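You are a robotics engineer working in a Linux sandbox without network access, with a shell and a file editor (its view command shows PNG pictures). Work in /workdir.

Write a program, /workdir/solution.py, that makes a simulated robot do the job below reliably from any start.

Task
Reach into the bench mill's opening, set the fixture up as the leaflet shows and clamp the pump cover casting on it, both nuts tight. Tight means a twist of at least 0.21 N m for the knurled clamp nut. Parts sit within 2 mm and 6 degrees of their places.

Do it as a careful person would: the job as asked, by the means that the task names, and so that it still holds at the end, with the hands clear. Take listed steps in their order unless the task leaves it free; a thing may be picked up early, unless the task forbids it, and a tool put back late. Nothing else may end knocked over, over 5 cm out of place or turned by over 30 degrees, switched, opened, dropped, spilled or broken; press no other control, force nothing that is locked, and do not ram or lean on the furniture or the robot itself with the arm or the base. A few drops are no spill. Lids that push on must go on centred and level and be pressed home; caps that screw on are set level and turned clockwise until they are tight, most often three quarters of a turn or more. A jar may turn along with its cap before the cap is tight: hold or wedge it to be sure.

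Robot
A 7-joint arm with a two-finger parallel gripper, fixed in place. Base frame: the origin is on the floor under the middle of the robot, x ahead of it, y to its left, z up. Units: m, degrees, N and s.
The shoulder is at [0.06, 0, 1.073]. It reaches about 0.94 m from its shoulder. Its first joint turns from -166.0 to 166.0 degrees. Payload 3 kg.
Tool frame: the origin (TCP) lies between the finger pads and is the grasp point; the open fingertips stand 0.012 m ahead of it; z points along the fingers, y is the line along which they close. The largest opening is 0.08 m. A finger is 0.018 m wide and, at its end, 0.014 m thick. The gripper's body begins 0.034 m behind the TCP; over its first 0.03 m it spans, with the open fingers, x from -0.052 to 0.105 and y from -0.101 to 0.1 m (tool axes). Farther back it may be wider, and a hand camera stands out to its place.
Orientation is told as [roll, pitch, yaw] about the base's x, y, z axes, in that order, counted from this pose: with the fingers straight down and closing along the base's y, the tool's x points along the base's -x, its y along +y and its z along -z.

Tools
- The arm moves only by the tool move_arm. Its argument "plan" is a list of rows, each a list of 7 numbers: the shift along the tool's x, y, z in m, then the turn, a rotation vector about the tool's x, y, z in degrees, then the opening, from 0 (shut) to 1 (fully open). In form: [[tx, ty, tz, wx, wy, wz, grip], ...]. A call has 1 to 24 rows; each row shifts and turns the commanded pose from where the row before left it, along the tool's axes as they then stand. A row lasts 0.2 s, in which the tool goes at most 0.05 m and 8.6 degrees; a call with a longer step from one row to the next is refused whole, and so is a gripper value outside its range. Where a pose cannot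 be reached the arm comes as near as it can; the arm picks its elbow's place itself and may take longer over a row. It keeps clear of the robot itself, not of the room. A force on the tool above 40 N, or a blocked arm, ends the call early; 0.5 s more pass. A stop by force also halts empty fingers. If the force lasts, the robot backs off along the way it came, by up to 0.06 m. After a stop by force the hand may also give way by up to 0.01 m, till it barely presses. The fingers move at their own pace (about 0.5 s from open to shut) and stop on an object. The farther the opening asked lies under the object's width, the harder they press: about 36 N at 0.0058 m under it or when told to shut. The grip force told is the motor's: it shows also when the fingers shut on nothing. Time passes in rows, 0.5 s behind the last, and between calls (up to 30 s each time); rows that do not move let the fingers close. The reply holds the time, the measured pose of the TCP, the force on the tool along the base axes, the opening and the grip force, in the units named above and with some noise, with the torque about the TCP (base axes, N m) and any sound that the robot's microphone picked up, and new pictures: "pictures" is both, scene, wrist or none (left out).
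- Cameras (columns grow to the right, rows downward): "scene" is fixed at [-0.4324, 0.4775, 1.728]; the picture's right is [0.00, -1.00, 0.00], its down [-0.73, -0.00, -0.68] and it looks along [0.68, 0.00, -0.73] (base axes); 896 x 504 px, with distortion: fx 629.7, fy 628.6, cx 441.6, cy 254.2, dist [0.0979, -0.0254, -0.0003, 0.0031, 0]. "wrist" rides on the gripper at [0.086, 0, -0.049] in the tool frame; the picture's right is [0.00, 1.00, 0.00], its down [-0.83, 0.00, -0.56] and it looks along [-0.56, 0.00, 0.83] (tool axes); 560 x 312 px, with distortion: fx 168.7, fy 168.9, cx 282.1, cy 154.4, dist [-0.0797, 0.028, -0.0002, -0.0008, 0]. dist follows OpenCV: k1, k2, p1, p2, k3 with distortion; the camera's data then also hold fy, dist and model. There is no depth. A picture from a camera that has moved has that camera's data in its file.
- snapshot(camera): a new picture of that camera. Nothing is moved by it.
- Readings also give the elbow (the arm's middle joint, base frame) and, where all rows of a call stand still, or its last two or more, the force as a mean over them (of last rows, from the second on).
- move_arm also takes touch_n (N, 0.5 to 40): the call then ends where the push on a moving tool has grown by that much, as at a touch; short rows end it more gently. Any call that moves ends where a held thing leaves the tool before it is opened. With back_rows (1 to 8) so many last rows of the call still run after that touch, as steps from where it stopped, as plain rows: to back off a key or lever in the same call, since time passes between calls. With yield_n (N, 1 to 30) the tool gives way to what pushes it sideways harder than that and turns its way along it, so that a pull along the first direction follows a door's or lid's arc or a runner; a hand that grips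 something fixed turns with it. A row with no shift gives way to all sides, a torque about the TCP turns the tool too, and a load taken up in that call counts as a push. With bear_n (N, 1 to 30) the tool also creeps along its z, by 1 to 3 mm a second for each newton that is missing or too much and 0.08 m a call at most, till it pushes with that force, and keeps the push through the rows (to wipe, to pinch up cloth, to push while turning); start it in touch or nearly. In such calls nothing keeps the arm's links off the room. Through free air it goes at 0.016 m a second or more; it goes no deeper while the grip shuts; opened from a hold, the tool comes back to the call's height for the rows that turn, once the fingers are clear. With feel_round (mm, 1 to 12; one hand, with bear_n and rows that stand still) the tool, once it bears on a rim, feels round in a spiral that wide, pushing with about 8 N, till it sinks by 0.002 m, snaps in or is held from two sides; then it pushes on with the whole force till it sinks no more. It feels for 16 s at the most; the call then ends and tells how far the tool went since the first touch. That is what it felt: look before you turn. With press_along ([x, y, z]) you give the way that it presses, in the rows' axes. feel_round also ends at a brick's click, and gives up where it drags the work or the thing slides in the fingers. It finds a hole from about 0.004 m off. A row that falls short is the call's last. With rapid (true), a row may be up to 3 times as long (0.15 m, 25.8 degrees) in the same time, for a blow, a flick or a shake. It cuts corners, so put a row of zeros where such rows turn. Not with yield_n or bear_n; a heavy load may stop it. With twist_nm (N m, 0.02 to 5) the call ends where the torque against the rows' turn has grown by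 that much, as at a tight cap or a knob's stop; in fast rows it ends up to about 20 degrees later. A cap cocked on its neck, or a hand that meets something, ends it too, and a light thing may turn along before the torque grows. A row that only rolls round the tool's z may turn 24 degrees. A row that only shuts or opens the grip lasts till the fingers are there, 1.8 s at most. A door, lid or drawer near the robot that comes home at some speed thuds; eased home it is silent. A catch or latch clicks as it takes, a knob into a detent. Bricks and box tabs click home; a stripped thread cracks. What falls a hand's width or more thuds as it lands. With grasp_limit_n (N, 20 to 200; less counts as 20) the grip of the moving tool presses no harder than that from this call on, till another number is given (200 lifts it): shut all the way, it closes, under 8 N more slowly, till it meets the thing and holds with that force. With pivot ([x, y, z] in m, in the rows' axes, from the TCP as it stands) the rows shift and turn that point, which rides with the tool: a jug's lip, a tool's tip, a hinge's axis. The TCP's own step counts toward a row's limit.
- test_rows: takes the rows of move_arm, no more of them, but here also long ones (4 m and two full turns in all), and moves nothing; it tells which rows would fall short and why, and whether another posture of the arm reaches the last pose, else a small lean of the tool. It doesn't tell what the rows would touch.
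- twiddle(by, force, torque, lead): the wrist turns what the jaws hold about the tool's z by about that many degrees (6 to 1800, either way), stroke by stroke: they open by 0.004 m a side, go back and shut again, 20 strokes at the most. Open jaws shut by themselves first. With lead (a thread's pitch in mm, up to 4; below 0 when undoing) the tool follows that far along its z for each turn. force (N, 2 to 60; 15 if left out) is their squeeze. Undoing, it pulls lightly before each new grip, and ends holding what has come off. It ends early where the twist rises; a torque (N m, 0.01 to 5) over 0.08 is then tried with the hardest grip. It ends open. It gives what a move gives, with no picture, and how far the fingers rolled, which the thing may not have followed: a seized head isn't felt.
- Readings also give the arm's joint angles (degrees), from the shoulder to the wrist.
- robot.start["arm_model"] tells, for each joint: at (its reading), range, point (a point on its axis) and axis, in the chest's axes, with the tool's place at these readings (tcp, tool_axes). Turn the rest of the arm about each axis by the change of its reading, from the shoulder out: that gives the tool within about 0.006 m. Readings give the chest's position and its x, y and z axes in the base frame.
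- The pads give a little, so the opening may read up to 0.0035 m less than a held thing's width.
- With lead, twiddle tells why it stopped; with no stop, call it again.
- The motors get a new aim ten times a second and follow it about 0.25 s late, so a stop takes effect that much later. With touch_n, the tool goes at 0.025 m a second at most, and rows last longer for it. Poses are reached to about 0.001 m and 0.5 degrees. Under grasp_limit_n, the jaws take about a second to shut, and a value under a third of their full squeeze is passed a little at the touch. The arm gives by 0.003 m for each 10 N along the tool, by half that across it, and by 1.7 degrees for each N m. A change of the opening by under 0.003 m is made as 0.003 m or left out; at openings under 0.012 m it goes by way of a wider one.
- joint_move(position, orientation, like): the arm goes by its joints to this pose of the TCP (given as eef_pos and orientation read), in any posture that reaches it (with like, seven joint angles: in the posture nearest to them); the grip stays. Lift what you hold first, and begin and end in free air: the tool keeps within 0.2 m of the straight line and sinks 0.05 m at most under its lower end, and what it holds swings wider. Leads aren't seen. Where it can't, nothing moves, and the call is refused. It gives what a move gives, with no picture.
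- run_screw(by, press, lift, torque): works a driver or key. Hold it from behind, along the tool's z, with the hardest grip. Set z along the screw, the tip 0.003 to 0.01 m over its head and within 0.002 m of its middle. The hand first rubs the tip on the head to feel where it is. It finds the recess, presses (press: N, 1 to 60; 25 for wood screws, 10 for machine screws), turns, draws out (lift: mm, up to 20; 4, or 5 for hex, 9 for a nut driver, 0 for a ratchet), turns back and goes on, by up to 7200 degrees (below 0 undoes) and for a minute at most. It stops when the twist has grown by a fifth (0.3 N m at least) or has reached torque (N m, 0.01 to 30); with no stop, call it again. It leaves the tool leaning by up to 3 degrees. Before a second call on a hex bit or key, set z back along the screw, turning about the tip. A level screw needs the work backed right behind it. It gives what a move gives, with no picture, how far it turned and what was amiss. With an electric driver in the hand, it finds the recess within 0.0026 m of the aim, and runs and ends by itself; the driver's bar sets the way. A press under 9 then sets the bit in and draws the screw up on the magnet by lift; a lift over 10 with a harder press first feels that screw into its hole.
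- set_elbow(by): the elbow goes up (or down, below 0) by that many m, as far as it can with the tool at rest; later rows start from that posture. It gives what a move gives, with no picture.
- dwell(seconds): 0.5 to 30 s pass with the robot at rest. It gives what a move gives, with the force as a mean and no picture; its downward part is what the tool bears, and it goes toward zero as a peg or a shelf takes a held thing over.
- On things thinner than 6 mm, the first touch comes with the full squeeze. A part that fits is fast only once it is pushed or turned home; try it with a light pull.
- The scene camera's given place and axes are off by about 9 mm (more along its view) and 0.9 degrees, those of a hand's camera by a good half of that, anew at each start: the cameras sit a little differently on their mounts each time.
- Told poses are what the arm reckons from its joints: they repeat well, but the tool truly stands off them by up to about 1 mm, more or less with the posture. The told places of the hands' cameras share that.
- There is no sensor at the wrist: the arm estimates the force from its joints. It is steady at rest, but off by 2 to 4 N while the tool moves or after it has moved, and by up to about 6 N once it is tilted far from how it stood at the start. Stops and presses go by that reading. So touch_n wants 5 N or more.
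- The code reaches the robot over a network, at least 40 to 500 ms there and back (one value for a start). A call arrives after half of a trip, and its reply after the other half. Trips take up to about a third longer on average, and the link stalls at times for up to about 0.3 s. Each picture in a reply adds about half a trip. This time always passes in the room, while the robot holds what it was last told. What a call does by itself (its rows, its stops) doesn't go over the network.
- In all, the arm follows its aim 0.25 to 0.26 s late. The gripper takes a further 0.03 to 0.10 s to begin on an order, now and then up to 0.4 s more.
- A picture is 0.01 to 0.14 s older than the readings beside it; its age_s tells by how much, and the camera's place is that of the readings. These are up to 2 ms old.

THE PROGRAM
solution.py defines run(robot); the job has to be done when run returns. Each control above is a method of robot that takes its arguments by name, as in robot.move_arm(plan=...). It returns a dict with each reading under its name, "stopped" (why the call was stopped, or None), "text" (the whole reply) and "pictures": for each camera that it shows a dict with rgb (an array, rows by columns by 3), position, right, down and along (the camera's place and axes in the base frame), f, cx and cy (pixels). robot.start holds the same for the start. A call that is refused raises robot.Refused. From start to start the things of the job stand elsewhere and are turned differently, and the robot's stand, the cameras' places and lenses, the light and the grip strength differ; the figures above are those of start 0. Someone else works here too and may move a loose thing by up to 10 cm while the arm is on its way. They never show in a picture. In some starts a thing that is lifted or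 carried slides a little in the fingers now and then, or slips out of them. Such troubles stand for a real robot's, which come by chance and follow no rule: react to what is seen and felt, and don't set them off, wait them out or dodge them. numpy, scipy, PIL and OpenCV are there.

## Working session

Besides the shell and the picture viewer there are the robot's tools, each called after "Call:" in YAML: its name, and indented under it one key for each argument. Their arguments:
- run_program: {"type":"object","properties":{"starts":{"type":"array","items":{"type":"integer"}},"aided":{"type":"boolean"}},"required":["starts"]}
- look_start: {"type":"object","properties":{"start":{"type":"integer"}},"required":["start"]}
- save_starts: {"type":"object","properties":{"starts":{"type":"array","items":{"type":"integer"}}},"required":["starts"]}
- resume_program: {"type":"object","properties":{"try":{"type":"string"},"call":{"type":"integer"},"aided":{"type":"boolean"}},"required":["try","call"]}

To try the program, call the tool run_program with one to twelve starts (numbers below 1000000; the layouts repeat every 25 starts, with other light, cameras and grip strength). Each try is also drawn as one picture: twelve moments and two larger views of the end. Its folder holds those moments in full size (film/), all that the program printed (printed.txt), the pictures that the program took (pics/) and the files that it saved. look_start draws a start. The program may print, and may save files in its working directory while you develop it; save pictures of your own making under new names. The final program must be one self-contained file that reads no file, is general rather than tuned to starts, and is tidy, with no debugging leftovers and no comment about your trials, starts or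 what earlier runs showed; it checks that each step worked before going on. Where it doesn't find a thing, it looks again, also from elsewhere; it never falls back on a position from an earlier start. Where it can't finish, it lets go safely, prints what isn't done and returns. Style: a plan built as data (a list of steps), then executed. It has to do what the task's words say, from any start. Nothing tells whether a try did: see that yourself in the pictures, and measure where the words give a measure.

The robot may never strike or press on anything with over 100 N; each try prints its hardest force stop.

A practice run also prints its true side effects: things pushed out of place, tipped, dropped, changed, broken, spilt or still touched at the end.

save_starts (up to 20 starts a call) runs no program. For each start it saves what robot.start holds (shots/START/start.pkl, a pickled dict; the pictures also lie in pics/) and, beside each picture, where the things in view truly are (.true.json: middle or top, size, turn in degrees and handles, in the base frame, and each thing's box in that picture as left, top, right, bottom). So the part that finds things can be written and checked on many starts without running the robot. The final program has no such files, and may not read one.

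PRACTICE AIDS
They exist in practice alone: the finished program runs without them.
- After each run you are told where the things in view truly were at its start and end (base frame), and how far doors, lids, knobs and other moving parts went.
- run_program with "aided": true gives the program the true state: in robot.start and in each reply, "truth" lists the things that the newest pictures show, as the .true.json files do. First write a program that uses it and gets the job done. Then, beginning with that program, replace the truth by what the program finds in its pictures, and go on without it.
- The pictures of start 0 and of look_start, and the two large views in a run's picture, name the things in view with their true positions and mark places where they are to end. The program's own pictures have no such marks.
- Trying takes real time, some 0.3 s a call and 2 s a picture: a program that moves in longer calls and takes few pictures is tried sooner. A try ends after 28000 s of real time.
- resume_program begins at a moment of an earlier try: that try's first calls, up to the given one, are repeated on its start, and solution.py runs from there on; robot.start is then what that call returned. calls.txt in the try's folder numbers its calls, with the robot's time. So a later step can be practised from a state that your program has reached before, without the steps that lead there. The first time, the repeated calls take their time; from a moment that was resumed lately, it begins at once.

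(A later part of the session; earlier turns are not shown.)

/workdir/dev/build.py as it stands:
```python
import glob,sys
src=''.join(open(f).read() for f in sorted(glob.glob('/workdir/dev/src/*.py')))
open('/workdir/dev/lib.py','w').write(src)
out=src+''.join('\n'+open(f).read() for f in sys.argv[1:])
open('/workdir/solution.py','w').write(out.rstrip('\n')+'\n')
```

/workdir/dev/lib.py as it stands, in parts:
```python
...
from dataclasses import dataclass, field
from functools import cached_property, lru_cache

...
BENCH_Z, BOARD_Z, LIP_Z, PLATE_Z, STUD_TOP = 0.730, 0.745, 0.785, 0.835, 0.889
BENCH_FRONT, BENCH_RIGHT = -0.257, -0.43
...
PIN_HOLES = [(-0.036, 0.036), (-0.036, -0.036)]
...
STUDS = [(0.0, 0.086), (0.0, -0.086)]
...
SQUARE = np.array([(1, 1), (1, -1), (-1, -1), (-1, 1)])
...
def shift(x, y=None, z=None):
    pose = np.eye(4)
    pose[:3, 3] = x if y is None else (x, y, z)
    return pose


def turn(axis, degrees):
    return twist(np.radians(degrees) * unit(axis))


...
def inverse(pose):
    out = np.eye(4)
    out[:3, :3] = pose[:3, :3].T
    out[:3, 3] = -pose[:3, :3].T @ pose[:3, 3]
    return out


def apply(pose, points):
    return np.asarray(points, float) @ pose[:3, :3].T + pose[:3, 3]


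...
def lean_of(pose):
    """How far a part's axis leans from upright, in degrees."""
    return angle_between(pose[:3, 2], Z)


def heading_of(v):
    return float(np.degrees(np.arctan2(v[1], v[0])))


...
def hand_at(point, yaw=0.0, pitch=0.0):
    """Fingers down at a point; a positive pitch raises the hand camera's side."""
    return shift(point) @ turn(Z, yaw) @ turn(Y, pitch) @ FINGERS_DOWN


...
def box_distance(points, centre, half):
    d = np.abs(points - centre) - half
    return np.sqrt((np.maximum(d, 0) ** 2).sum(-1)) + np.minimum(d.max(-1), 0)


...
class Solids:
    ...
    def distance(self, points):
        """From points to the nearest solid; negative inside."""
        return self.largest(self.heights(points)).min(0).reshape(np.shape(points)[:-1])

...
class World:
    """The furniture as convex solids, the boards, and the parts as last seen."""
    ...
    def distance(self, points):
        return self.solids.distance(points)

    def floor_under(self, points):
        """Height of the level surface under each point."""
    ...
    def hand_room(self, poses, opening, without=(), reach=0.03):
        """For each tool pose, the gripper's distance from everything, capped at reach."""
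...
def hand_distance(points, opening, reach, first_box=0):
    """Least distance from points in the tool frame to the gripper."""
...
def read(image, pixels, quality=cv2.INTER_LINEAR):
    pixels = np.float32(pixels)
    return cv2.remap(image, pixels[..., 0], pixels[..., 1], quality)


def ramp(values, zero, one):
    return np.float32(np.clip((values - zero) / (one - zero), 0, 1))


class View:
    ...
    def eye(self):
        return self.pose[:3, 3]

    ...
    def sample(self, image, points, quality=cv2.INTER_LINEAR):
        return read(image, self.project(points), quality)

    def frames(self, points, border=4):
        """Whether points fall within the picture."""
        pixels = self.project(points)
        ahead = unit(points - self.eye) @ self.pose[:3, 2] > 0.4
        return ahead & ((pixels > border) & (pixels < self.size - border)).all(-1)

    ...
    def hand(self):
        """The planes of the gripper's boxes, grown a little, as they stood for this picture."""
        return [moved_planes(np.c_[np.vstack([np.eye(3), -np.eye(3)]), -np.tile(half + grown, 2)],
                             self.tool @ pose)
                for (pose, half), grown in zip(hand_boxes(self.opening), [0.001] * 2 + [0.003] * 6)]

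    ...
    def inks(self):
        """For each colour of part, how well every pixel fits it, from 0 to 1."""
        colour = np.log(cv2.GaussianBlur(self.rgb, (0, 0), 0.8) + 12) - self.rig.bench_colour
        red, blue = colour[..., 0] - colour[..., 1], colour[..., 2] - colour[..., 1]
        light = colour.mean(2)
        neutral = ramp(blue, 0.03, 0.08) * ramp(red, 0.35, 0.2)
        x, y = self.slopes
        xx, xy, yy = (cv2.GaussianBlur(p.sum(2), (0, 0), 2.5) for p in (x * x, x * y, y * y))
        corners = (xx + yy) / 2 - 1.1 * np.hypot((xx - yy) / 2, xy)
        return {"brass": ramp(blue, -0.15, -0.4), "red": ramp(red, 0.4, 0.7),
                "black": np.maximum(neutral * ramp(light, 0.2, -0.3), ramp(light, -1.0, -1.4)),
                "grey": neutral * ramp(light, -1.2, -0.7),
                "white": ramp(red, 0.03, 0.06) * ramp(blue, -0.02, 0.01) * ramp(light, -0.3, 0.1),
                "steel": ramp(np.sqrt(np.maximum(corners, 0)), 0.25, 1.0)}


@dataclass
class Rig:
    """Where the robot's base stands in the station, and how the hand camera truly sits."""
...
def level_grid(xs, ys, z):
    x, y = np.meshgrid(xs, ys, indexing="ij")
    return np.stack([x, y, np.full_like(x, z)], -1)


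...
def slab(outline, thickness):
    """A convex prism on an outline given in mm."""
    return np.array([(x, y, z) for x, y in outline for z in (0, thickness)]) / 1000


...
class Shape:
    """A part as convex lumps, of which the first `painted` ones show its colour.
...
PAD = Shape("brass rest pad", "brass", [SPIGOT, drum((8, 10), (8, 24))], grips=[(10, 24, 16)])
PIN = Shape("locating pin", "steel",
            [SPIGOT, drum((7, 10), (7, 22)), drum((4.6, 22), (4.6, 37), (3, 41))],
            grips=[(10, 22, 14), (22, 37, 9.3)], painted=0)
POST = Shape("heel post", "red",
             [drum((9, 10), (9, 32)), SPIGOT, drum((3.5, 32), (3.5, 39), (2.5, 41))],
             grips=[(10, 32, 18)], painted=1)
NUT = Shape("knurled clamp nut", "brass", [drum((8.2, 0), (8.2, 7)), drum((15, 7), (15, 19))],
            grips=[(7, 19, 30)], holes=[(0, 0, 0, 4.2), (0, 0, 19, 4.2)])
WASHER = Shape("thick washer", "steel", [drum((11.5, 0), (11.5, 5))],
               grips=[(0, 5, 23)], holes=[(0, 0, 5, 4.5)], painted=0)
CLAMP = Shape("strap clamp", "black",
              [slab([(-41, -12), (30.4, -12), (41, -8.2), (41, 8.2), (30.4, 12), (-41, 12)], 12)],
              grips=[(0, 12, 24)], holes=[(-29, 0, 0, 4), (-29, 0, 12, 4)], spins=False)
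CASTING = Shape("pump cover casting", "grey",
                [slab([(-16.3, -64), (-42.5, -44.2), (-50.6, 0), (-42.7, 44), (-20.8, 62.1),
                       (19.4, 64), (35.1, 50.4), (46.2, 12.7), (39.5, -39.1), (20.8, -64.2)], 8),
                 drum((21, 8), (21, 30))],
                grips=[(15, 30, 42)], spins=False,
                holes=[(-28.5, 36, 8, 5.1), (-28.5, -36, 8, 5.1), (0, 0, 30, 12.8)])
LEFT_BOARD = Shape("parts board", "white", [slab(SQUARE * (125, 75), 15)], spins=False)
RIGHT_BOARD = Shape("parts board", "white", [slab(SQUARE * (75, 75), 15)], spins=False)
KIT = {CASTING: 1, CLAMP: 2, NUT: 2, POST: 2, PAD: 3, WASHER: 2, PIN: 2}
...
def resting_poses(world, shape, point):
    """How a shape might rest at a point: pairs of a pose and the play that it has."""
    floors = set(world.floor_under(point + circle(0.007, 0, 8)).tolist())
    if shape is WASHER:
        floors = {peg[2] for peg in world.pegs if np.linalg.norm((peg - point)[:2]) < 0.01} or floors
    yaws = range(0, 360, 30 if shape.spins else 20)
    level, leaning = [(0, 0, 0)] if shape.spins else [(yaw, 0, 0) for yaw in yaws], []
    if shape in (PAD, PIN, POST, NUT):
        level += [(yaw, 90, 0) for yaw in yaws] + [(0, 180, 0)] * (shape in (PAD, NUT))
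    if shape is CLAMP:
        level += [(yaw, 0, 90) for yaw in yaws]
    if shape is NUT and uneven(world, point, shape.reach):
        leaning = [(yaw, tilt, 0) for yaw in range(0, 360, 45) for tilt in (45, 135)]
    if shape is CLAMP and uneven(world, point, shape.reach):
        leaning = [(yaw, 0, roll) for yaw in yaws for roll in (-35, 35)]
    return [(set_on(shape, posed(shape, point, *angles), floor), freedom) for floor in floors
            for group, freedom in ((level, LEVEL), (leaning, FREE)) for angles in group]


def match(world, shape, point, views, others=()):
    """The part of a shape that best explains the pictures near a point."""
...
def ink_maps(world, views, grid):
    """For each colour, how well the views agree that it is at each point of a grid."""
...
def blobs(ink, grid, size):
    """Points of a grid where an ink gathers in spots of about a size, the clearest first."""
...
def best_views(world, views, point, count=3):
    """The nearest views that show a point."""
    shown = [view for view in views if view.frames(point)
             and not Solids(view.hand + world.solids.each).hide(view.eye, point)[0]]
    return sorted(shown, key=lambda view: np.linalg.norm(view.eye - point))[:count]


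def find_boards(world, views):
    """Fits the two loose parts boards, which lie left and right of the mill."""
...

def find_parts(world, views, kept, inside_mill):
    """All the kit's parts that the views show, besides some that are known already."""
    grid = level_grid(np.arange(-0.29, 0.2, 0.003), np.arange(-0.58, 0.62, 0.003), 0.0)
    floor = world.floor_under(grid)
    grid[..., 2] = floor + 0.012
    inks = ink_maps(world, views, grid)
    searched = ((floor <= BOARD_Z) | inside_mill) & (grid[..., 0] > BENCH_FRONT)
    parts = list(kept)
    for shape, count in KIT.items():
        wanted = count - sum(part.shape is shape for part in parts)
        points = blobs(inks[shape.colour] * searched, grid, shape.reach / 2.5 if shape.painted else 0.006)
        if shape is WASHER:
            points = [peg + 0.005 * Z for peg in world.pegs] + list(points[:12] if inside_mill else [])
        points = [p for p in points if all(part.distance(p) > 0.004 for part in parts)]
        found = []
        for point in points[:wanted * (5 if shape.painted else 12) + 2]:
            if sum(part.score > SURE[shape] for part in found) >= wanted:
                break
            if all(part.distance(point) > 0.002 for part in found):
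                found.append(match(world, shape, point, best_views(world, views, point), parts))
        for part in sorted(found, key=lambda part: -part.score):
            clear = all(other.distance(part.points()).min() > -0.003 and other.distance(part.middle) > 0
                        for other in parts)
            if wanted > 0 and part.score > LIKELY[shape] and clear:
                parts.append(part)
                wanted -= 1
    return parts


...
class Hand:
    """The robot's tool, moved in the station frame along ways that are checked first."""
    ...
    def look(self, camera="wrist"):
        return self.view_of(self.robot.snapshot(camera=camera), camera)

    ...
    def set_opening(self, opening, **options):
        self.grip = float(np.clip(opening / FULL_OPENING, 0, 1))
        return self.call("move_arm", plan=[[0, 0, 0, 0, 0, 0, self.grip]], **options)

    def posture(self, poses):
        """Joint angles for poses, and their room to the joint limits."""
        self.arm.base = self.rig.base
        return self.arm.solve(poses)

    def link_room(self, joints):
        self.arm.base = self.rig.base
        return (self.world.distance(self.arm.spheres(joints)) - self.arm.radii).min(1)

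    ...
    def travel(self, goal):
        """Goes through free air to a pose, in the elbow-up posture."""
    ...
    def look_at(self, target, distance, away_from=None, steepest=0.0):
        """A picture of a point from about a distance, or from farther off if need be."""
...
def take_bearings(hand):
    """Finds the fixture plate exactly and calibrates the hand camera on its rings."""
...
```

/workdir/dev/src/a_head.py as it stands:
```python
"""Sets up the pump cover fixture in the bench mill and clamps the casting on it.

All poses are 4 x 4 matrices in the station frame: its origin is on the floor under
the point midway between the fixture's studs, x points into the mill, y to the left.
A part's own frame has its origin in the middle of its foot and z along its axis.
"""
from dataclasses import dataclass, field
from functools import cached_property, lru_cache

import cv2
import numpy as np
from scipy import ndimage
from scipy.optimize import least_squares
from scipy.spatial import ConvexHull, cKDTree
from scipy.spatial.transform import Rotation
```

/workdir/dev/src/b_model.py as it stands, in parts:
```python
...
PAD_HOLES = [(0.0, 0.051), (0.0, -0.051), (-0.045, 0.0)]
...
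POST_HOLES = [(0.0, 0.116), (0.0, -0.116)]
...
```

View /workdir/start0/pics/000_scene.png

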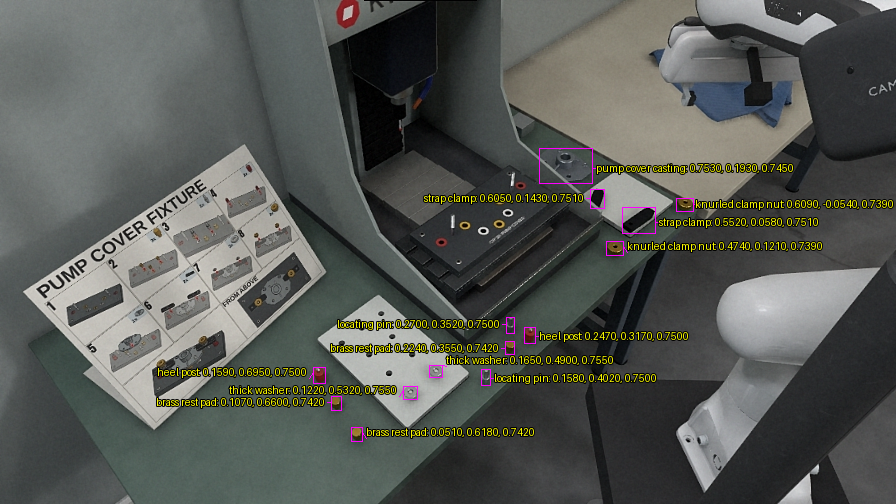

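```bash
cd /workdir/dev && python - <<'EOF'
import re
p='src/f_camera.py'; s=open(p).read()
old=s[s.index("        x, y = self.slopes\n        xx, xy, yy"):s.index("@dataclass\nclass Rig:")]
new='''        brass, paint = ramp(blue, -0.15, -0.4), ramp(red, 0.4, 0.7)
        return {"brass": brass, "red": paint,
                "black": np.maximum(neutral * ramp(light, 0.2, -0.3), ramp(light, -1.0, -1.4)),
                "grey": neutral * ramp(light, -1.2, -0.7),
                "white": ramp(red, 0.03, 0.06) * ramp(blue, -0.02, 0.01) * ramp(light, -0.3, 0.1),
                "steel": self.glints() * (1 - cv2.dilate(np.maximum(brass, paint), np.ones((9, 9))))}

    def glints(self):
        """Bare steel has no colour: it shows as small things with corners and highlights."""
        x, y = self.slopes
        xx, xy, yy = (cv2.GaussianBlur(p.sum(2), (0, 0), 2.5) for p in (x * x, x * y, y * y))
        corners = ramp(np.sqrt(np.maximum((xx + yy) / 2 - 1.1 * np.hypot((xx - yy) / 2, xy), 0)), 0.25, 1)
        ground = np.float32(cv2.medianBlur(np.uint8(self.rgb), 25))
        odd = cv2.GaussianBlur(np.sqrt(self.rgb + 10), (0, 0), 0.8) - np.sqrt(ground + 10)
        odd = np.maximum(ramp(odd.mean(2), 0.2, 1.2), ramp(np.linalg.norm(odd, axis=2), 0.4, 2) / 2)
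        return (corners + 2 * odd * cv2.dilate(corners, np.ones((7, 7)))) / 3


'''
s=s.replace(old,new); open(p,'w').write(s)

p='src/g_shapes.py'; s=open(p).read()
s=s.replace('''LEFT_BOARD = Shape("parts board", "white", [slab(SQUARE * (125, 75), 15)], spins=False)''',
'''LEFT_BOARD = Shape("parts board", "white", [slab(SQUARE * (125, 75), 15)], spins=False,
                   holes=[(x, y, 15, 5.3) for x, y in [(-25, 28), (-25, -28), (30, 28), (30, -28),
                                                       (85, 0), (85, 48), (85, -48)]])''')
open(p,'w').write(s)

p='src/g_vision.py'; s=open(p).read()
s=s[:s.index("def find_parts(")]
s+='''def bench_colour(views):
    """The logarithm of the bench's colour, from a strip of it that is mostly bare."""
    strip = level_grid(np.arange(-0.24, 0.1, 0.01), np.arange(0.42, 0.55, 0.01), BENCH_Z)
    return np.log(np.median(np.vstack([view.sample(view.rgb, strip)[view.frames(strip)]
                                       for view in views]), 0) + 12)


class Chart:
    """Where some views show each colour of part, on the bench and perhaps in the mill."""

    def __init__(self, world, views, inside_mill):
        self.world, self.inside_mill = world, inside_mill
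        self.grid = level_grid(np.arange(-0.29, 0.2, 0.003), np.arange(-0.58, 0.62, 0.003), 0.0)
        floor = world.floor_under(self.grid)
        self.grid[..., 2] = floor + 0.012
        self.searched = ((floor <= BOARD_Z) | inside_mill) & (self.grid[..., 0] > BENCH_FRONT - 0.01)
        self.inks = ink_maps(world, views, self.grid)

    def spots(self, shape):
        """Points where a part of a shape may be, the likeliest first."""
        size = shape.reach / 2.5 if shape.painted else 0.009
        points = [point for point in blobs(self.inks[shape.colour] * self.searched, self.grid, size)
                  if all(part.distance(point) > 0.005 for part in self.world.parts)]
        marks = self.world.pegs + [apply(board.pose, hole[:3]) for board in self.world.boards
                                   for hole in board.shape.holes]
        marks += [np.r_[xy, PLATE_Z] for xy in STUDS + PIN_HOLES]
        if not shape.painted:
            points.sort(key=lambda p: any(np.linalg.norm((mark - p)[:2]) < 0.009 for mark in marks))
        if shape is WASHER:
            points = [peg + 0.003 * Z for peg in self.world.pegs] + points
        return points


'''
s=s.replace('''    if shape is CLAMP:
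        level += [(yaw, 0, 90) for yaw in yaws]
''','''    if shape is NUT:
        level += [(yaw, 46, 0) for yaw in yaws]
    if shape is CLAMP:
        level += [(yaw, 0, 90) for yaw in yaws]
''')
open(p,'w').write(s)
EOF
cat > src/i_stock.py <<'EOF'
# ---------------------------------------------------------------- finding the parts

BENCH_SPOTS = [(-0.21, -0.1), (-0.17, -0.33), (-0.06, -0.27), (0.08, -0.33), (-0.04, -0.41),
               (-0.21, 0.08), (-0.17, 0.25), (-0.05, 0.24), (0.08, 0.26), (0.03, 0.42),
               (-0.08, 0.48), (-0.19, 0.42)]
MILL_SPOTS = [(-0.1, 0.13), (0.04, 0.14), (-0.1, 0.0), (0.08, 0.0), (0.04, -0.14), (-0.1, -0.13)]
PLAIN_SCORE, CLOSE_SCORE = 0.5, 0.34


def examine(hand, shape, point, others):
    """The best match for a shape near a point, from two close looks."""
    first = hand.look_at(point, 0.13, steepest=15)
    second = hand.look_at(point, 0.13, away_from=point - first.eye, steepest=30)
    return match(hand.world, shape, point, [first, second], others)


def add_if_clear(world, part):
    """Notes a part unless it overlaps one that is known already."""
    if all(other.distance(part.points()).min() > -0.003 and other.distance(part.middle) > 0
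           for other in world.parts):
        world.parts.append(part)


def missing(world, shape):
    return KIT[shape] - sum(part.shape is shape for part in world.parts)


def find_kind(hand, shape, chart, views):
    """Notes the parts of one shape: plain ones from the survey, doubtful ones after a closer look."""
    world, doubtful = hand.world, []
    for point in chart.spots(shape)[:4 * missing(world, shape) + 3]:
        if missing(world, shape) and all(part.distance(point) > 0.003 for part in world.parts):
            part = match(world, shape, point, best_views(world, views, point), world.parts)
            if part.score > PLAIN_SCORE and shape is not PIN:
                add_if_clear(world, part)
            elif shape is PIN:
                doubtful.append((len(doubtful) / 20 - part.score, point))
            else:
                doubtful.append((-part.score, part.middle if part.score > 0.25 else point))
    for _, point in sorted(doubtful, key=lambda spot: spot[0])[:2 * missing(world, shape) + 4]:
        if missing(world, shape) and all(part.distance(point) > 0.003 for part in world.parts):
            try:
                part = examine(hand, shape, point, world.parts)
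            except Trouble:
                continue
            if part.score > CLOSE_SCORE:
                add_if_clear(world, part)


def take_stock(hand, rounds=3):
    """Finds the boards and all loose parts anew; looks again, from elsewhere, for missing ones."""
    world = hand.world
    for attempt in range(rounds):
        spots = [(*xy, BOARD_Z) for xy in BENCH_SPOTS] + [(*xy, 0.81) for xy in MILL_SPOTS] * (attempt > 0)
        views = []
        for spot in spots:
            aside = 0.03 * attempt * apply(turn(Z, 130 * attempt), X)
            try:
                views.append(hand.look_at(spot + aside, 0.21, steepest=8 + 10 * attempt))
            except Trouble:
                continue
        if hand.rig.bench_colour is None:
            hand.rig.bench_colour = bench_colour(views)
        if attempt == 0:
            world.parts = [part for part in world.parts if part.fitted]
        if attempt == 0 or len(world.boards) < 2:
            find_boards(world, views)
        chart = Chart(world, views, inside_mill=attempt > 0)
        for shape in KIT:
            find_kind(hand, shape, chart, views)
        if not any(missing(world, shape) for shape in KIT):
            return


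EOF
cat > src/j_grasp.py <<'EOF'
# ---------------------------------------------------------------- choosing how to hold a part

PAD_MIDDLE, PAD_HALF = np.array([0, 0, 0.0025]), np.array([0.009, 1, 0.0095])
APPROACH = 0.05


@dataclass(eq=False)
class Grasp:
    """The tool's pose in a part's frame, pitched about the line along which the fingers close."""
    tool: np.ndarray
    width: float
    pitch: float
    cost: float


@lru_cache(maxsize=None)
def grasps_of(shape):
    """All the ways to pinch a shape; for a round one, only those from one side."""
    grasps = []
    along = (0.0, 0.014, -0.014, 0.026, -0.026) if shape is CLAMP else (0.0,)
    yaws = (0,) if shape.spins else (0, 180) if shape is CLAMP else range(0, 360, 15)
    for rank, (bottom, top, width) in enumerate(shape.grips):
        line = np.linspace((0, 0, bottom), (0, 0, top), 40)
        for pitch in range(-150, 151, 5) if shape.spins else range(-60, 61, 10):
            asides = (0.0, 0.004, -0.004, 0.008, -0.008) if abs(pitch) > 15 else (0.0,)
            for aside, z in product(asides, np.arange(bottom - 0.004, top + 0.01, 0.002) + 0.0005):
                tool = hand_at((aside, 0, z), 0, pitch)
                local = apply(inverse(tool), line)
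                touching = local[box_distance(local, PAD_MIDDLE, PAD_HALF) < 0]
                length = len(touching) / len(line) * (top - bottom)
                if length < min(0.006, 0.8 * (top - bottom)):
                    continue
                cost = (abs(pitch) / 15 + 0.2 * rank + 100 * abs(touching[:, 0].mean())
                        + 3 * max(0, 1 - length / min(0.011, 0.9 * (top - bottom))))
                for x, yaw in product(along, yaws):
                    pose = shift(x, 0, 0) @ turn(Z, yaw) @ tool
                    if hand_distance(apply(inverse(pose), shape.points), width, 0.003, 2) > 0.002:
                        grasps.append(Grasp(pose, width, pitch, cost + 50 * abs(x)))
    return sorted(grasps, key=lambda grasp: grasp.cost)


def spins_of(shape, pose):
    """The poses that look the same as a part's pose; the first has its y axis level."""
    if not shape.spins:
        return [pose]
    up = pose[2, :3]
    level = pose @ turn(Z, heading_of(up) if lean_of(pose) > 0.5 else 0)
    return [level @ turn(Z, angle) for angle in range(0, 360, 15)]


def stand_costs(hand, poses, opening, without, way_out=None):
    """How awkward each tool pose is, with the way out of it: along a vector, or straight back."""
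    poses = np.asarray(poses)
    costs = np.full(len(poses), np.inf)
    world = hand.world
    free = np.flatnonzero(poses[:, 2, 2] < -0.35)
    if len(free):
        free = free[world.hand_room(poses[free], opening, without, 0.001) > 0.0003]
    if not len(free):
        return costs
    poses = poses[free]
    room, limits, links = np.full((3, len(free)), np.inf)
    for gone in (0.0, 0.4, 1.0):
        backed = poses.copy()
        backed[:, :3, 3] += gone * (-APPROACH * poses[:, :3, 2] if way_out is None else way_out)
        if gone != 0.4:
            joints, limit = hand.posture(backed)
            limits, links = np.minimum(limits, limit), np.minimum(links, hand.link_room(joints))
        backed[:, 2, 3] += 0.004 * (gone == 0)
        room = np.minimum(room, world.hand_room(backed, opening, without, 0.008))
    cost = (0.004 / np.maximum(room, 1e-4)) ** 2 + np.maximum(0, 20 - limits) / 10 + poses[:, 2, 2] + 1
    costs[free] = np.where((room > 0.001) & (limits > 2) & (links > 0.003), cost, np.inf)
    return costs


@dataclass
class Carry:
    """The tool's poses for taking a part and for leaving it."""
    grasp: Grasp
    take: np.ndarray
    leave: np.ndarray
    cost: float


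def plan_carry(hand, part, goals, grasps, without=()):
    """The least awkward way to take a part and leave it in one of some poses, or None."""
    best = None
    starts = np.array(spins_of(part.shape, part.pose))
    ends = np.array([pose for goal in goals for pose in spins_of(part.shape, goal)])
    for grasp in grasps:
        if best and grasp.cost + 0.6 > best.cost:
            break
        takes, leaves = starts @ grasp.tool, ends @ grasp.tool
        taking = stand_costs(hand, takes, grasp.width + 0.008, (part, *without))
        if np.isinf(taking.min()):
            continue
        leaving = stand_costs(hand, leaves, grasp.width + 0.004, (part,), 0.035 * Z)
        cost = grasp.cost + taking.min() + leaving.min()
        if cost < (best.cost if best else np.inf):
            best = Carry(grasp, takes[taking.argmin()], leaves[leaving.argmin()], cost)
    return best


EOF
sed -i 's/^from functools import cached_property, lru_cache/from functools import cached_property, lru_cache\nfrom itertools import product/' src/a_head.py
python build.py && cat > /tmp/t.py <<'EOF'
import sys,time; sys.path.insert(0,'/workdir/dev')
from lib import *
for s in KIT:
    t=time.time(); g=grasps_of(s); print(s.name,len(g),round(time.time()-t,2),[(round(x.tool[2,3]*1e3,1),x.pitch,round(x.cost,2)) for x in g[:5]])
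EOF
python /tmp/t.py
```

```text
pump cover casting 11563 3.85 [(np.float64(19.5), 0, np.float64(0.0)), (np.float64(19.5), 0, np.float64(0.0)), (np.float64(19.5), 0, np.float64(0.0)), (np.float64(19.5), 0, np.float64(0.0)), (np.float64(19.5), 0, np.float64(0.0))]
strap clamp 3500 0.62 [(np.float64(4.5), 0, np.float64(0.0)), (np.float64(4.5), 0, np.float64(0.0)), (np.float64(6.5), 0, np.float64(0.0)), (np.float64(6.5), 0, np.float64(0.0)), (np.float64(8.5), 0, np.float64(0.0))]
knurled clamp nut 2147 0.61 [(np.float64(11.5), 0, np.float64(0.0)), (np.float64(13.5), 0, np.float64(0.0)), (np.float64(15.5), 0, np.float64(0.0)), (np.float64(17.5), 0, np.float64(0.0)), (np.float64(19.5), 0, np.float64(0.0))]
heel post 3456 0.85 [(np.float64(14.5), 0, np.float64(0.0)), (np.float64(16.5), 0, np.float64(0.0)), (np.float64(18.5), 0, np.float64(0.0)), (np.float64(20.5), 0, np.float64(0.0)), (np.float64(22.5), 0, np.float64(0.0))]
brass rest pad 2320 0.52 [(np.float64(14.5), 0, np.float64(0.0)), (np.float64(16.5), 0, np.float64(0.0)), (np.float64(18.5), 0, np.float64(0.0)), (np.float64(20.5), 0, np.float64(0.0)), (np.float64(22.5), 0, np.float64(0.0))]
thick washer 1674 0.3 [(np.float64(-1.5), 0, np.float64(0.0)), (np.float64(0.5), 0, np.float64(0.0)), (np.float64(2.5), 0, np.float64(0.0)), (np.float64(4.5), 0, np.float64(0.0)), (np.float64(6.5), 0, np.float64(0.0))]
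locating pin 4573 1.16 [(np.float64(14.5), 0, np.float64(0.0)), (np.float64(16.5), 0, np.float64(0.0)), (np.float64(18.5), 0, np.float64(0.0)), (np.float64(20.5), 0, np.float64(0.0)), (np.float64(22.5), 0, np.float64(0.0))]
```

```bash
cd /workdir/dev && cat > x_log.py <<'EOF'
import pickle,time as _t
class Spy:
    """dev: logs calls, keeps the truth and the pictures"""
    def __init__(s,robot):
        s.r=robot; s.f=open('calls.log','w'); s.n=0; s.truth={}; s.last_truth=[]; s.hand=None; s.pics=[]; s.start=robot.start; s.Refused=robot.Refused; s.t0=_t.process_time(); s.time=0
    def say(s,*a):
        s.f.write(f'   # '+' '.join(str(x) for x in a)+'\n'); s.f.flush()
    def __getattr__(s,k):
        fn=getattr(s.r,k)
        def call(**kw):
            s.n+=1
            try: r=fn(**kw)
            except s.r.Refused as e:
                s.f.write(f'{s.n} {k} REFUSED {str(e)[:200]}\n'); raise
            if r.get('truth'): s.last_truth=r['truth']
            if k=='snapshot':
                s.pics.append((s.n,r['pictures'][kw['camera']],r.get('truth'),s.hand.opening if s.hand else 0.08)); s.f.write(f'{s.n} snap\n')
            else:
                b=s.hand.rig.base if s.hand else np.eye(4); s.time=r['time']
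                a={x:(len(y) if x=='plan' else y) for x,y in kw.items() if x not in('position','orientation','like')}
                R=b[:3,:3]@Rotation.from_euler('xyz',r['orientation'],degrees=True).as_matrix(); e=Rotation.from_matrix(R).as_euler('xyz',degrees=True)
                s.f.write(f"{s.n} {k} {a} t={r['time']:.0f} p={(apply(b,r['eef_pos'])*1e3).round(1).tolist()} o={e.round(1).tolist()} F={(b[:3,:3]@r['force']).round(1).tolist()} M={(b[:3,:3]@r['moment']).round(2).tolist()} gap={r['finger_gap']*1e3:.1f} {'STOP '+str(r['stopped']) if r['stopped'] else ''}\n")
                if k in('twiddle',) or 'feel_round' in kw or 'bear_n' in kw or 'sound' in r and r['sound']: s.f.write('      '+' | '.join(l for l in r['text'].split('\n') if not l.startswith(('time','eef','orient','force','moment','finger','gripper','joint','elbow','chest')))[:600]+'\n')
            s.f.flush()
            return r
        return call
    def dump(s,**more):
        h=s.hand
        pickle.dump(dict(pics=s.pics,rig=(h.rig.told_mount,h.rig.base,h.rig.camera_error,h.rig.bench_colour),start=s.start,**more),open('log.pkl','wb'))
def mm(v): return (np.asarray(v)*1e3).round(1).tolist()
EOF
cat > x_e1.py <<'EOF'
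def take(hand,part,goal):
    c=plan_carry(hand,part,[goal],grasps_of(part.shape))
    hand.robot.say('carry',part.shape.name,mm(c.grasp.tool[:3,3]),c.grasp.pitch,round(c.cost,2))
    hand.set_opening(c.grasp.width+0.012)
    hand.travel(c.take@shift(0,0,-APPROACH)); hand.look()
    hand.line(c.take,touch_n=8); hand.line(c.take)
    before=hand.pose
    hand.set_opening(0)
    hand.held=part; hand.in_hand=inverse(before)@part.pose
    hand.line(shift(0,0,0.04)@hand.pose); hand.look()
    return c
def run(robot):
    S=Spy(robot); W=World(); h=Hand(S,W); S.hand=h
    take_bearings(h); take_stock(h)
    S.say('stock',[(p.shape.name[:8],mm(p.middle),round(p.score,2)) for p in W.parts], _t.process_time()-S.t0)
    seats=[(PAD,xy,PLATE_Z-0.01) for xy in PAD_HOLES]+[(PIN,xy,PLATE_Z-0.01) for xy in PIN_HOLES]+[(POST,xy,PLATE_Z-0.01) for xy in POST_HOLES]
    seats+=[(CASTING,(-0.0075,0),PLATE_Z+0.014)]
    for n,(shape,xy,z) in enumerate(seats):
        part=[p for p in W.parts if p.shape is shape and not p.fitted][0]
        part.pose=examine(h,shape,part.middle,[p for p in W.parts if p is not part]).pose
        goal=shift(*xy,z); c=take(h,part,goal)
        h.travel(shift(0,0,0.035)@c.leave); h.look()
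        offs={0:[(0,0),(.5,0),(-.5,0),(1,0),(-1,0),(0,1),(0,-1),(2,0),(-2,0),(0,2)],3:[(0,0),(1,0),(-1,0),(0,1),(0,-1)]}.get(n,[])
        for o in offs:
            S.say('offset',o,'leave z',mm(c.leave[2,3]))
            g=shift(o[0]/1e3,o[1]/1e3,0)@c.leave
            h.line(shift(0,0,0.013)@g); h.line(shift(0,0,0.013)@g); h.line(shift(0,0,-0.003)@g,touch_n=6); h.line(shift(0,0,0.013)@g)
        g=shift({1:0.003,4:0.002}.get(n,0),0,0)@c.leave
        S.say('final',mm(c.leave[:3,3]))
        h.line(shift(0,0,0.013+0.008*(shape is CASTING))@g); h.line(shift(0,0,-0.003)@g,touch_n=6)
        if h.pose[2,3]>g[2,3]+0.002:
            h.call('move_arm',plan=[[0,0,0,0,0,0,0]]*2,bear_n=12,feel_round=4)
        h.look()
        h.set_opening(c.grasp.width+0.006); h.held=None; part.pose=goal; part.fitted=True
        h.line(shift(0,0,0.04)@h.pose); h.look()
    h.look_at((0,0,PLATE_Z),0.15)
    S.dump()
EOF
python build.py x_log.py x_e1.py
```

```text
(no output)
```

Call:
run_program:
  starts: [0]
  aided: true

```text
start 0: the program ran to its end; ended at 612 s after 420 calls; force stops 1, the hardest at 40 N; side effects: none; picture: runs/011_start0/film.png
truly, at the start (base frame, m): brass rest pad middle [0.107, 0.66, 0.742], turned -11.0 degrees; brass rest pad middle [0.051, 0.618, 0.742], turned 167.0 degrees; brass rest pad middle [0.224, 0.355, 0.742], turned -21.0 degrees; locating pin middle [0.158, 0.402, 0.75], turned 79.0 degrees; heel post middle [0.159, 0.695, 0.75], turned -97.0 degrees; strap clamp middle [0.552, 0.058, 0.751], turned 130.0 degrees; thick washer middle [0.122, 0.532, 0.755], turned 45.0 degrees; locating pin middle [0.27, 0.352, 0.75], turned 142.0 degrees; heel post middle [0.247, 0.317, 0.75], turned -55.0 degrees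; strap clamp middle [0.605, 0.143, 0.751], turned 159.0 degrees; thick washer middle [0.165, 0.49, 0.755], turned 45.0 degrees; pump cover casting middle [0.753, 0.193, 0.745], turned -135.0 degrees; knurled clamp nut middle [0.609, -0.054, 0.739], turned 100.0 degrees; knurled clamp nut middle [0.474, 0.121, 0.739], turned 160.0 degrees
truly, at the end (base frame, m): locating pin middle [0.484, 0.35, 0.846], turned 147.0 degrees; heel post middle [0.403, 0.482, 0.845], turned -24.0 degrees; strap clamp middle [0.552, 0.058, 0.751], turned 130.0 degrees; thick washer middle [0.122, 0.532, 0.755], turned 45.0 degrees; locating pin middle [0.433, 0.4, 0.846], turned 169.0 degrees; heel post middle [0.567, 0.318, 0.845], turned -179.0 degrees; strap clamp middle [0.605, 0.143, 0.751], turned 159.0 degrees; thick washer middle [0.165, 0.49, 0.755], turned 45.0 degrees; pump cover casting middle [0.477, 0.394, 0.864], turned -44.0 degrees; knurled clamp nut middle [0.609, -0.054, 0.739], turned 100.0 degrees; knurled clamp nut middle [0.474, 0.121, 0.739], turned 160.0 degrees; parts board middle [0.204, 0.571, 0.743], turned -45.0 degrees; parts board middle [0.62, 0.075, 0.737], turned -47.0 degrees
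```

```bash
cd /workdir/runs/011_start0; grep -n "STOP" calls.log | cut -c1-260 | head -40; grep -n "# stock" calls.log | cut -c1-900; grep -n "# carry" calls.log
```

```text
164:161 move_arm {'plan': 1, 'touch_n': 6} t=241 p=[0.3, 51.2, 859.7] o=[0.4, -0.1, 74.6] F=[-0.6, -1.8, -0.6] M=[0.11, 0.01, -0.13] gap=14.8 STOP stopped in row 1: the force on the tool changed by as much as was asked; the commanded pose now lies on the row's
169:165 move_arm {'plan': 1, 'touch_n': 6} t=245 p=[1.3, 50.9, 859.4] o=[-0.2, 0.1, 74.7] F=[-0.3, -1.1, 1.4] M=[0.01, -0.04, 0.01] gap=14.8 STOP stopped in row 1: the force on the tool changed by as much as was asked; the commanded pose now lies on the row's 
174:169 move_arm {'plan': 1, 'touch_n': 6} t=249 p=[0.1, 50.7, 859.6] o=[-0.4, -0.1, 74.8] F=[0.6, -1.4, 0.3] M=[-0.05, -0.02, -0.09] gap=14.8 STOP stopped in row 1: the force on the tool changed by as much as was asked; the commanded pose now lies on the row'
179:173 move_arm {'plan': 1, 'touch_n': 6} t=253 p=[1.0, 50.9, 859.2] o=[-0.1, 0.3, 74.7] F=[-1.5, -0.5, 2.7] M=[0.01, -0.29, -0.04] gap=14.8 STOP stopped in row 1: the force on the tool changed by as much as was asked; the commanded pose now lies on the row's
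184:177 move_arm {'plan': 1, 'touch_n': 6} t=257 p=[0.1, 50.4, 850.1] o=[0.2, 0.0, 75.2] F=[1.3, -0.9, 2.1] M=[0.07, -0.08, 0.09] gap=14.8 STOP stopped in row 1: the force on the tool changed by as much as was asked; the commanded pose now lies on the row's li
189:181 move_arm {'plan': 1, 'touch_n': 6} t=261 p=[-0.0, 51.0, 859.4] o=[-0.2, 0.2, 74.9] F=[0.2, -2.1, 1.1] M=[0.06, -0.02, -0.07] gap=14.8 STOP stopped in row 1: the force on the tool changed by as much as was asked; the commanded pose now lies on the row's
194:185 move_arm {'plan': 1, 'touch_n': 6} t=266 p=[0.1, 50.2, 849.9] o=[0.2, -0.4, 75.0] F=[-0.9, -0.8, 1.7] M=[-0.01, 0.0, 0.08] gap=14.8 STOP stopped in row 1: the force on the tool changed by as much as was asked; the commanded pose now lies on the row's l
199:189 move_arm {'plan': 1, 'touch_n': 6} t=270 p=[2.1, 50.6, 859.7] o=[-0.2, -0.1, 74.9] F=[0.8, -1.3, 1.6] M=[0.05, 0.06, -0.01] gap=14.8 STOP stopped in row 1: the force on the tool changed by as much as was asked; the commanded pose now lies on the row's 
204:193 move_arm {'plan': 1, 'touch_n': 6} t=274 p=[-1.6, 51.1, 859.9] o=[-0.2, -0.1, 74.9] F=[0.7, -0.8, 1.6] M=[-0.03, 0.13, -0.06] gap=14.8 STOP stopped in row 1: the force on the tool changed by as much as was asked; the commanded pose now lies on the row'
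209:197 move_arm {'plan': 1, 'touch_n': 6} t=278 p=[1.2, 52.9, 859.9] o=[-0.3, -0.1, 74.9] F=[0.1, -0.4, 1.8] M=[-0.06, 0.03, 0.0] gap=14.8 STOP stopped in row 1: the force on the tool changed by as much as was asked; the commanded pose now lies on the row's l
213:200 move_arm {'plan': 1, 'touch_n': 6} t=281 p=[0.1, 50.3, 849.7] o=[0.4, 0.1, 74.8] F=[-0.0, -1.0, 2.8] M=[-0.04, 0.06, -0.02] gap=14.8 STOP stopped in row 1: the force on the tool changed by as much as was asked; the commanded pose now lies on the row's 
229:215 move_arm {'plan': 2, 'touch_n': 8} t=302 p=[-216.7, 151.6, 756.1] o=[-0.1, -0.1, 91.0] F=[0.3, -1.1, 2.7] M=[0.06, -0.04, 0.03] gap=27.7 STOP stopped in row 2: the force on the tool changed by as much as was asked; the commanded pose now lies on the ro
241:226 move_arm {'plan': 1, 'touch_n': 6} t=316 p=[2.8, -51.1, 861.0] o=[0.0, -0.2, 75.3] F=[-0.5, -0.2, 2.4] M=[-0.12, -0.08, 0.06] gap=14.8 STOP stopped in row 1: the force on the tool changed by as much as was asked; the commanded pose now lies on the row'
242:227 move_arm {'plan': 2, 'bear_n': 12, 'feel_round': 4} t=320 p=[0.4, -51.4, 850.8] o=[0.0, -0.2, 75.3] F=[0.1, -0.6, 3.4] M=[0.02, -0.01, 0.04] gap=14.8 STOP stopped in row 2: it sank and bears again, or is held from two sides; the commanded pose is now t
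271:253 move_arm {'plan': 1, 'touch_n': 6} t=355 p=[-45.3, 0.2, 858.7] o=[-0.1, 0.1, -0.1] F=[-0.7, -1.1, 1.3] M=[-0.05, -0.3, -0.2] gap=14.8 STOP stopped in row 1: the force on the tool changed by as much as was asked; the commanded pose now lies on the row's
272:254 move_arm {'plan': 2, 'bear_n': 12, 'feel_round': 4} t=361 p=[-45.7, -0.1, 849.8] o=[0.3, -1.1, 0.3] F=[0.2, 0.1, 1.3] M=[-0.11, -0.17, -0.12] gap=14.8 STOP stopped in row 2: it sank and bears again, or is held from two sides; the commanded pose is now 
304:283 move_arm {'plan': 1, 'touch_n': 6} t=397 p=[-36.2, 35.8, 851.5] o=[-0.2, 0.0, 29.8] F=[-1.1, -1.7, 3.4] M=[0.16, -0.03, 0.05] gap=12.6 STOP stopped in row 1: the force on the tool changed by as much as was asked; the commanded pose now lies on the row'
309:287 move_arm {'plan': 1, 'touch_n': 6} t=401 p=[-35.0, 35.0, 861.2] o=[-0.2, 0.0, 29.8] F=[-3.0, -0.7, 2.6] M=[0.01, -0.08, -0.18] gap=12.6 STOP stopped in row 1: the force on the tool changed by as much as was asked; the commanded pose now lies on the row
314:291 move_arm {'plan': 1, 'touch_n': 6} t=405 p=[-37.5, 35.9, 861.3] o=[0.1, -0.2, 30.2] F=[-0.7, -0.8, 1.2] M=[0.13, -0.1, -0.04] gap=12.6 STOP stopped in row 1: the force on the tool changed by as much as was asked; the commanded pose now lies on the row'
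319:295 move_arm {'plan': 1, 'touch_n': 6} t=409 p=[-36.0, 37.2, 861.4] o=[-0.1, -0.0, 30.2] F=[-0.8, -3.5, 1.8] M=[0.21, -0.01, -0.03] gap=12.6 STOP stopped in row 1: the force on the tool changed by as much as was asked; the commanded pose now lies on the ro
324:299 move_arm {'plan': 1, 'touch_n': 6} t=413 p=[-35.5, 34.9, 860.9] o=[0.0, 0.0, 30.2] F=[-0.0, -1.0, 0.5] M=[0.23, 0.01, -0.09] gap=12.6 STOP stopped in row 1: the force on the tool changed by as much as was asked; the commanded pose now lies on the row's
328:302 move_arm {'plan': 1, 'touch_n': 6} t=416 p=[-35.4, 35.8, 851.4] o=[0.0, -0.1, 29.7] F=[-0.9, -1.3, 1.1] M=[0.23, -0.17, 0.06] gap=12.6 STOP stopped in row 1: the force on the tool changed by as much as was asked; the commanded pose now lies on the row'
359:331 move_arm {'plan': 1, 'touch_n': 6} t=454 p=[-34.9, -35.8, 860.9] o=[0.2, 0.0, 74.6] F=[-1.1, -1.5, 2.1] M=[0.15, -0.02, -0.08] gap=13.0 STOP stopped in row 1: the force on the tool changed by as much as was asked; the commanded pose now lies on the row
360:332 move_arm {'plan': 2, 'bear_n': 12, 'feel_round': 4} t=457 p=[-35.6, -36.7, 851.8] o=[-0.2, -0.1, 75.2] F=[-1.4, -1.1, 2.8] M=[-0.0, -0.11, -0.09] gap=13.0 STOP stopped in row 2: it sank and bears again, or is held from two sides; the commanded pose is 
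389:358 move_arm {'plan': 1, 'touch_n': 6} t=497 p=[-0.3, 116.1, 864.9] o=[0.1, 0.0, 90.2] F=[-1.1, -0.8, -0.8] M=[0.02, -0.25, -0.18] gap=16.9 STOP stopped in row 1: the force on the tool changed by as much as was asked; the commanded pose now lies on the row
390:359 move_arm {'plan': 2, 'bear_n': 12, 'feel_round': 4} t=505 p=[0.1, 114.2, 855.6] o=[-0.8, -0.7, 91.0] F=[0.4, -0.5, 1.2] M=[0.11, -0.15, -0.06] gap=16.9 STOP stopped in row 2: it sank and bears again, or is held from two sides; the commanded pose is now
416:382 move_arm {'plan': 1, 'touch_n': 6} t=541 p=[0.2, -116.4, 853.8] o=[0.1, -4.9, 74.8] F=[-0.1, -1.3, 3.1] M=[-0.04, 0.02, 0.0] gap=16.9 STOP stopped in row 1: the force on the tool changed by as much as was asked; the commanded pose now lies on the row's
435:400 move_arm {'plan': 2, 'touch_n': 8} t=579 p=[104.6, -357.2, 760.4] o=[-0.0, -10.1, -12.0] F=[-0.6, -1.9, 2.0] M=[0.22, -0.06, -0.06] gap=54.0 STOP stopped in row 2: the force on the tool changed by as much as was asked; the commanded pose now lies on th
446:410 move_arm {'plan': 1} t=592 p=[-7.7, -0.1, 898.7] o=[0.1, -10.0, 75.1] F=[-0.2, -1.1, -2.6] M=[0.06, 0.02, -0.1] gap=40.3 STOP stopped in row 1: the force on the tool passed its limit at 40 N (the readings are from after the stop); the commanded pose is
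447:411 move_arm {'plan': 2, 'touch_n': 6} t=593 p=[-7.4, 0.0, 898.5] o=[0.1, -10.0, 75.1] F=[-0.2, -1.8, -3.0] M=[0.17, -0.07, -0.14] gap=40.3 STOP stopped in row 1: the force on the tool changed by as much as was asked; the commanded pose now lies on the row
448:412 move_arm {'plan': 2, 'bear_n': 12, 'feel_round': 4} t=604 p=[-5.8, -0.5, 883.6] o=[6.4, -8.3, 74.3] F=[0.2, -2.6, -1.9] M=[0.13, -0.09, -0.04] gap=40.3 STOP stopped in row 2: it sank and bears again, or is held from two sides; the commanded pose is now
140:   # stock [('strap cl', [-97.3, -265.8, 749.6], np.float32(0.57)), ('strap cl', [-194.9, -288.8, 751.0], 0.6), ('knurled ', [-205.2, -189.8, 739.5], 0.78), ('knurled ', [-232.8, -408.6, 739.5], 0.75), ('heel pos', [-22.5, 439.8, 750.5], 0.64), ('heel pos', [-227.3, 110.2, 750.5], 0.68), ('brass re', [-83.7, 451.6, 742.0], 0.76), ('brass re', [-216.7, 152.5, 742.0], 0.76), ('brass re', [-153.7, 461.8, 742.0], 0.75), ('thick wa', [-162.9, 350.9, 755.5], 0.58), ('thick wa', [-162.9, 290.6, 755.5], 0.65), ('locating', [-186.6, 117.8, 750.5], 0.45), ('locating', [-230.4, 233.1, 750.5], 0.64), ('pump cov', [106.5, -357.3, 745.0], 0.56)] 27.926008747
148:   # carry brass rest pad [0.0, 0.0, 24.5] 0 0.63
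225:   # carry brass rest pad [0.0, 0.0, 24.5] 0 0.96
255:   # carry brass rest pad [0.0, 0.0, 24.5] 0 0.63
287:   # carry locating pin [0.0, 0.0, 26.5] 0 0.7
343:   # carry locating pin [0.0, 0.0, 26.5] 0 0.7
373:   # carry heel post [0.0, 0.0, 30.5] 0 0.56
401:   # carry heel post [0.0, 0.0, 28.5] -5 1.21
429:   # carry pump cover casting [0.0, 0.0, 21.5] -10 1.2
```

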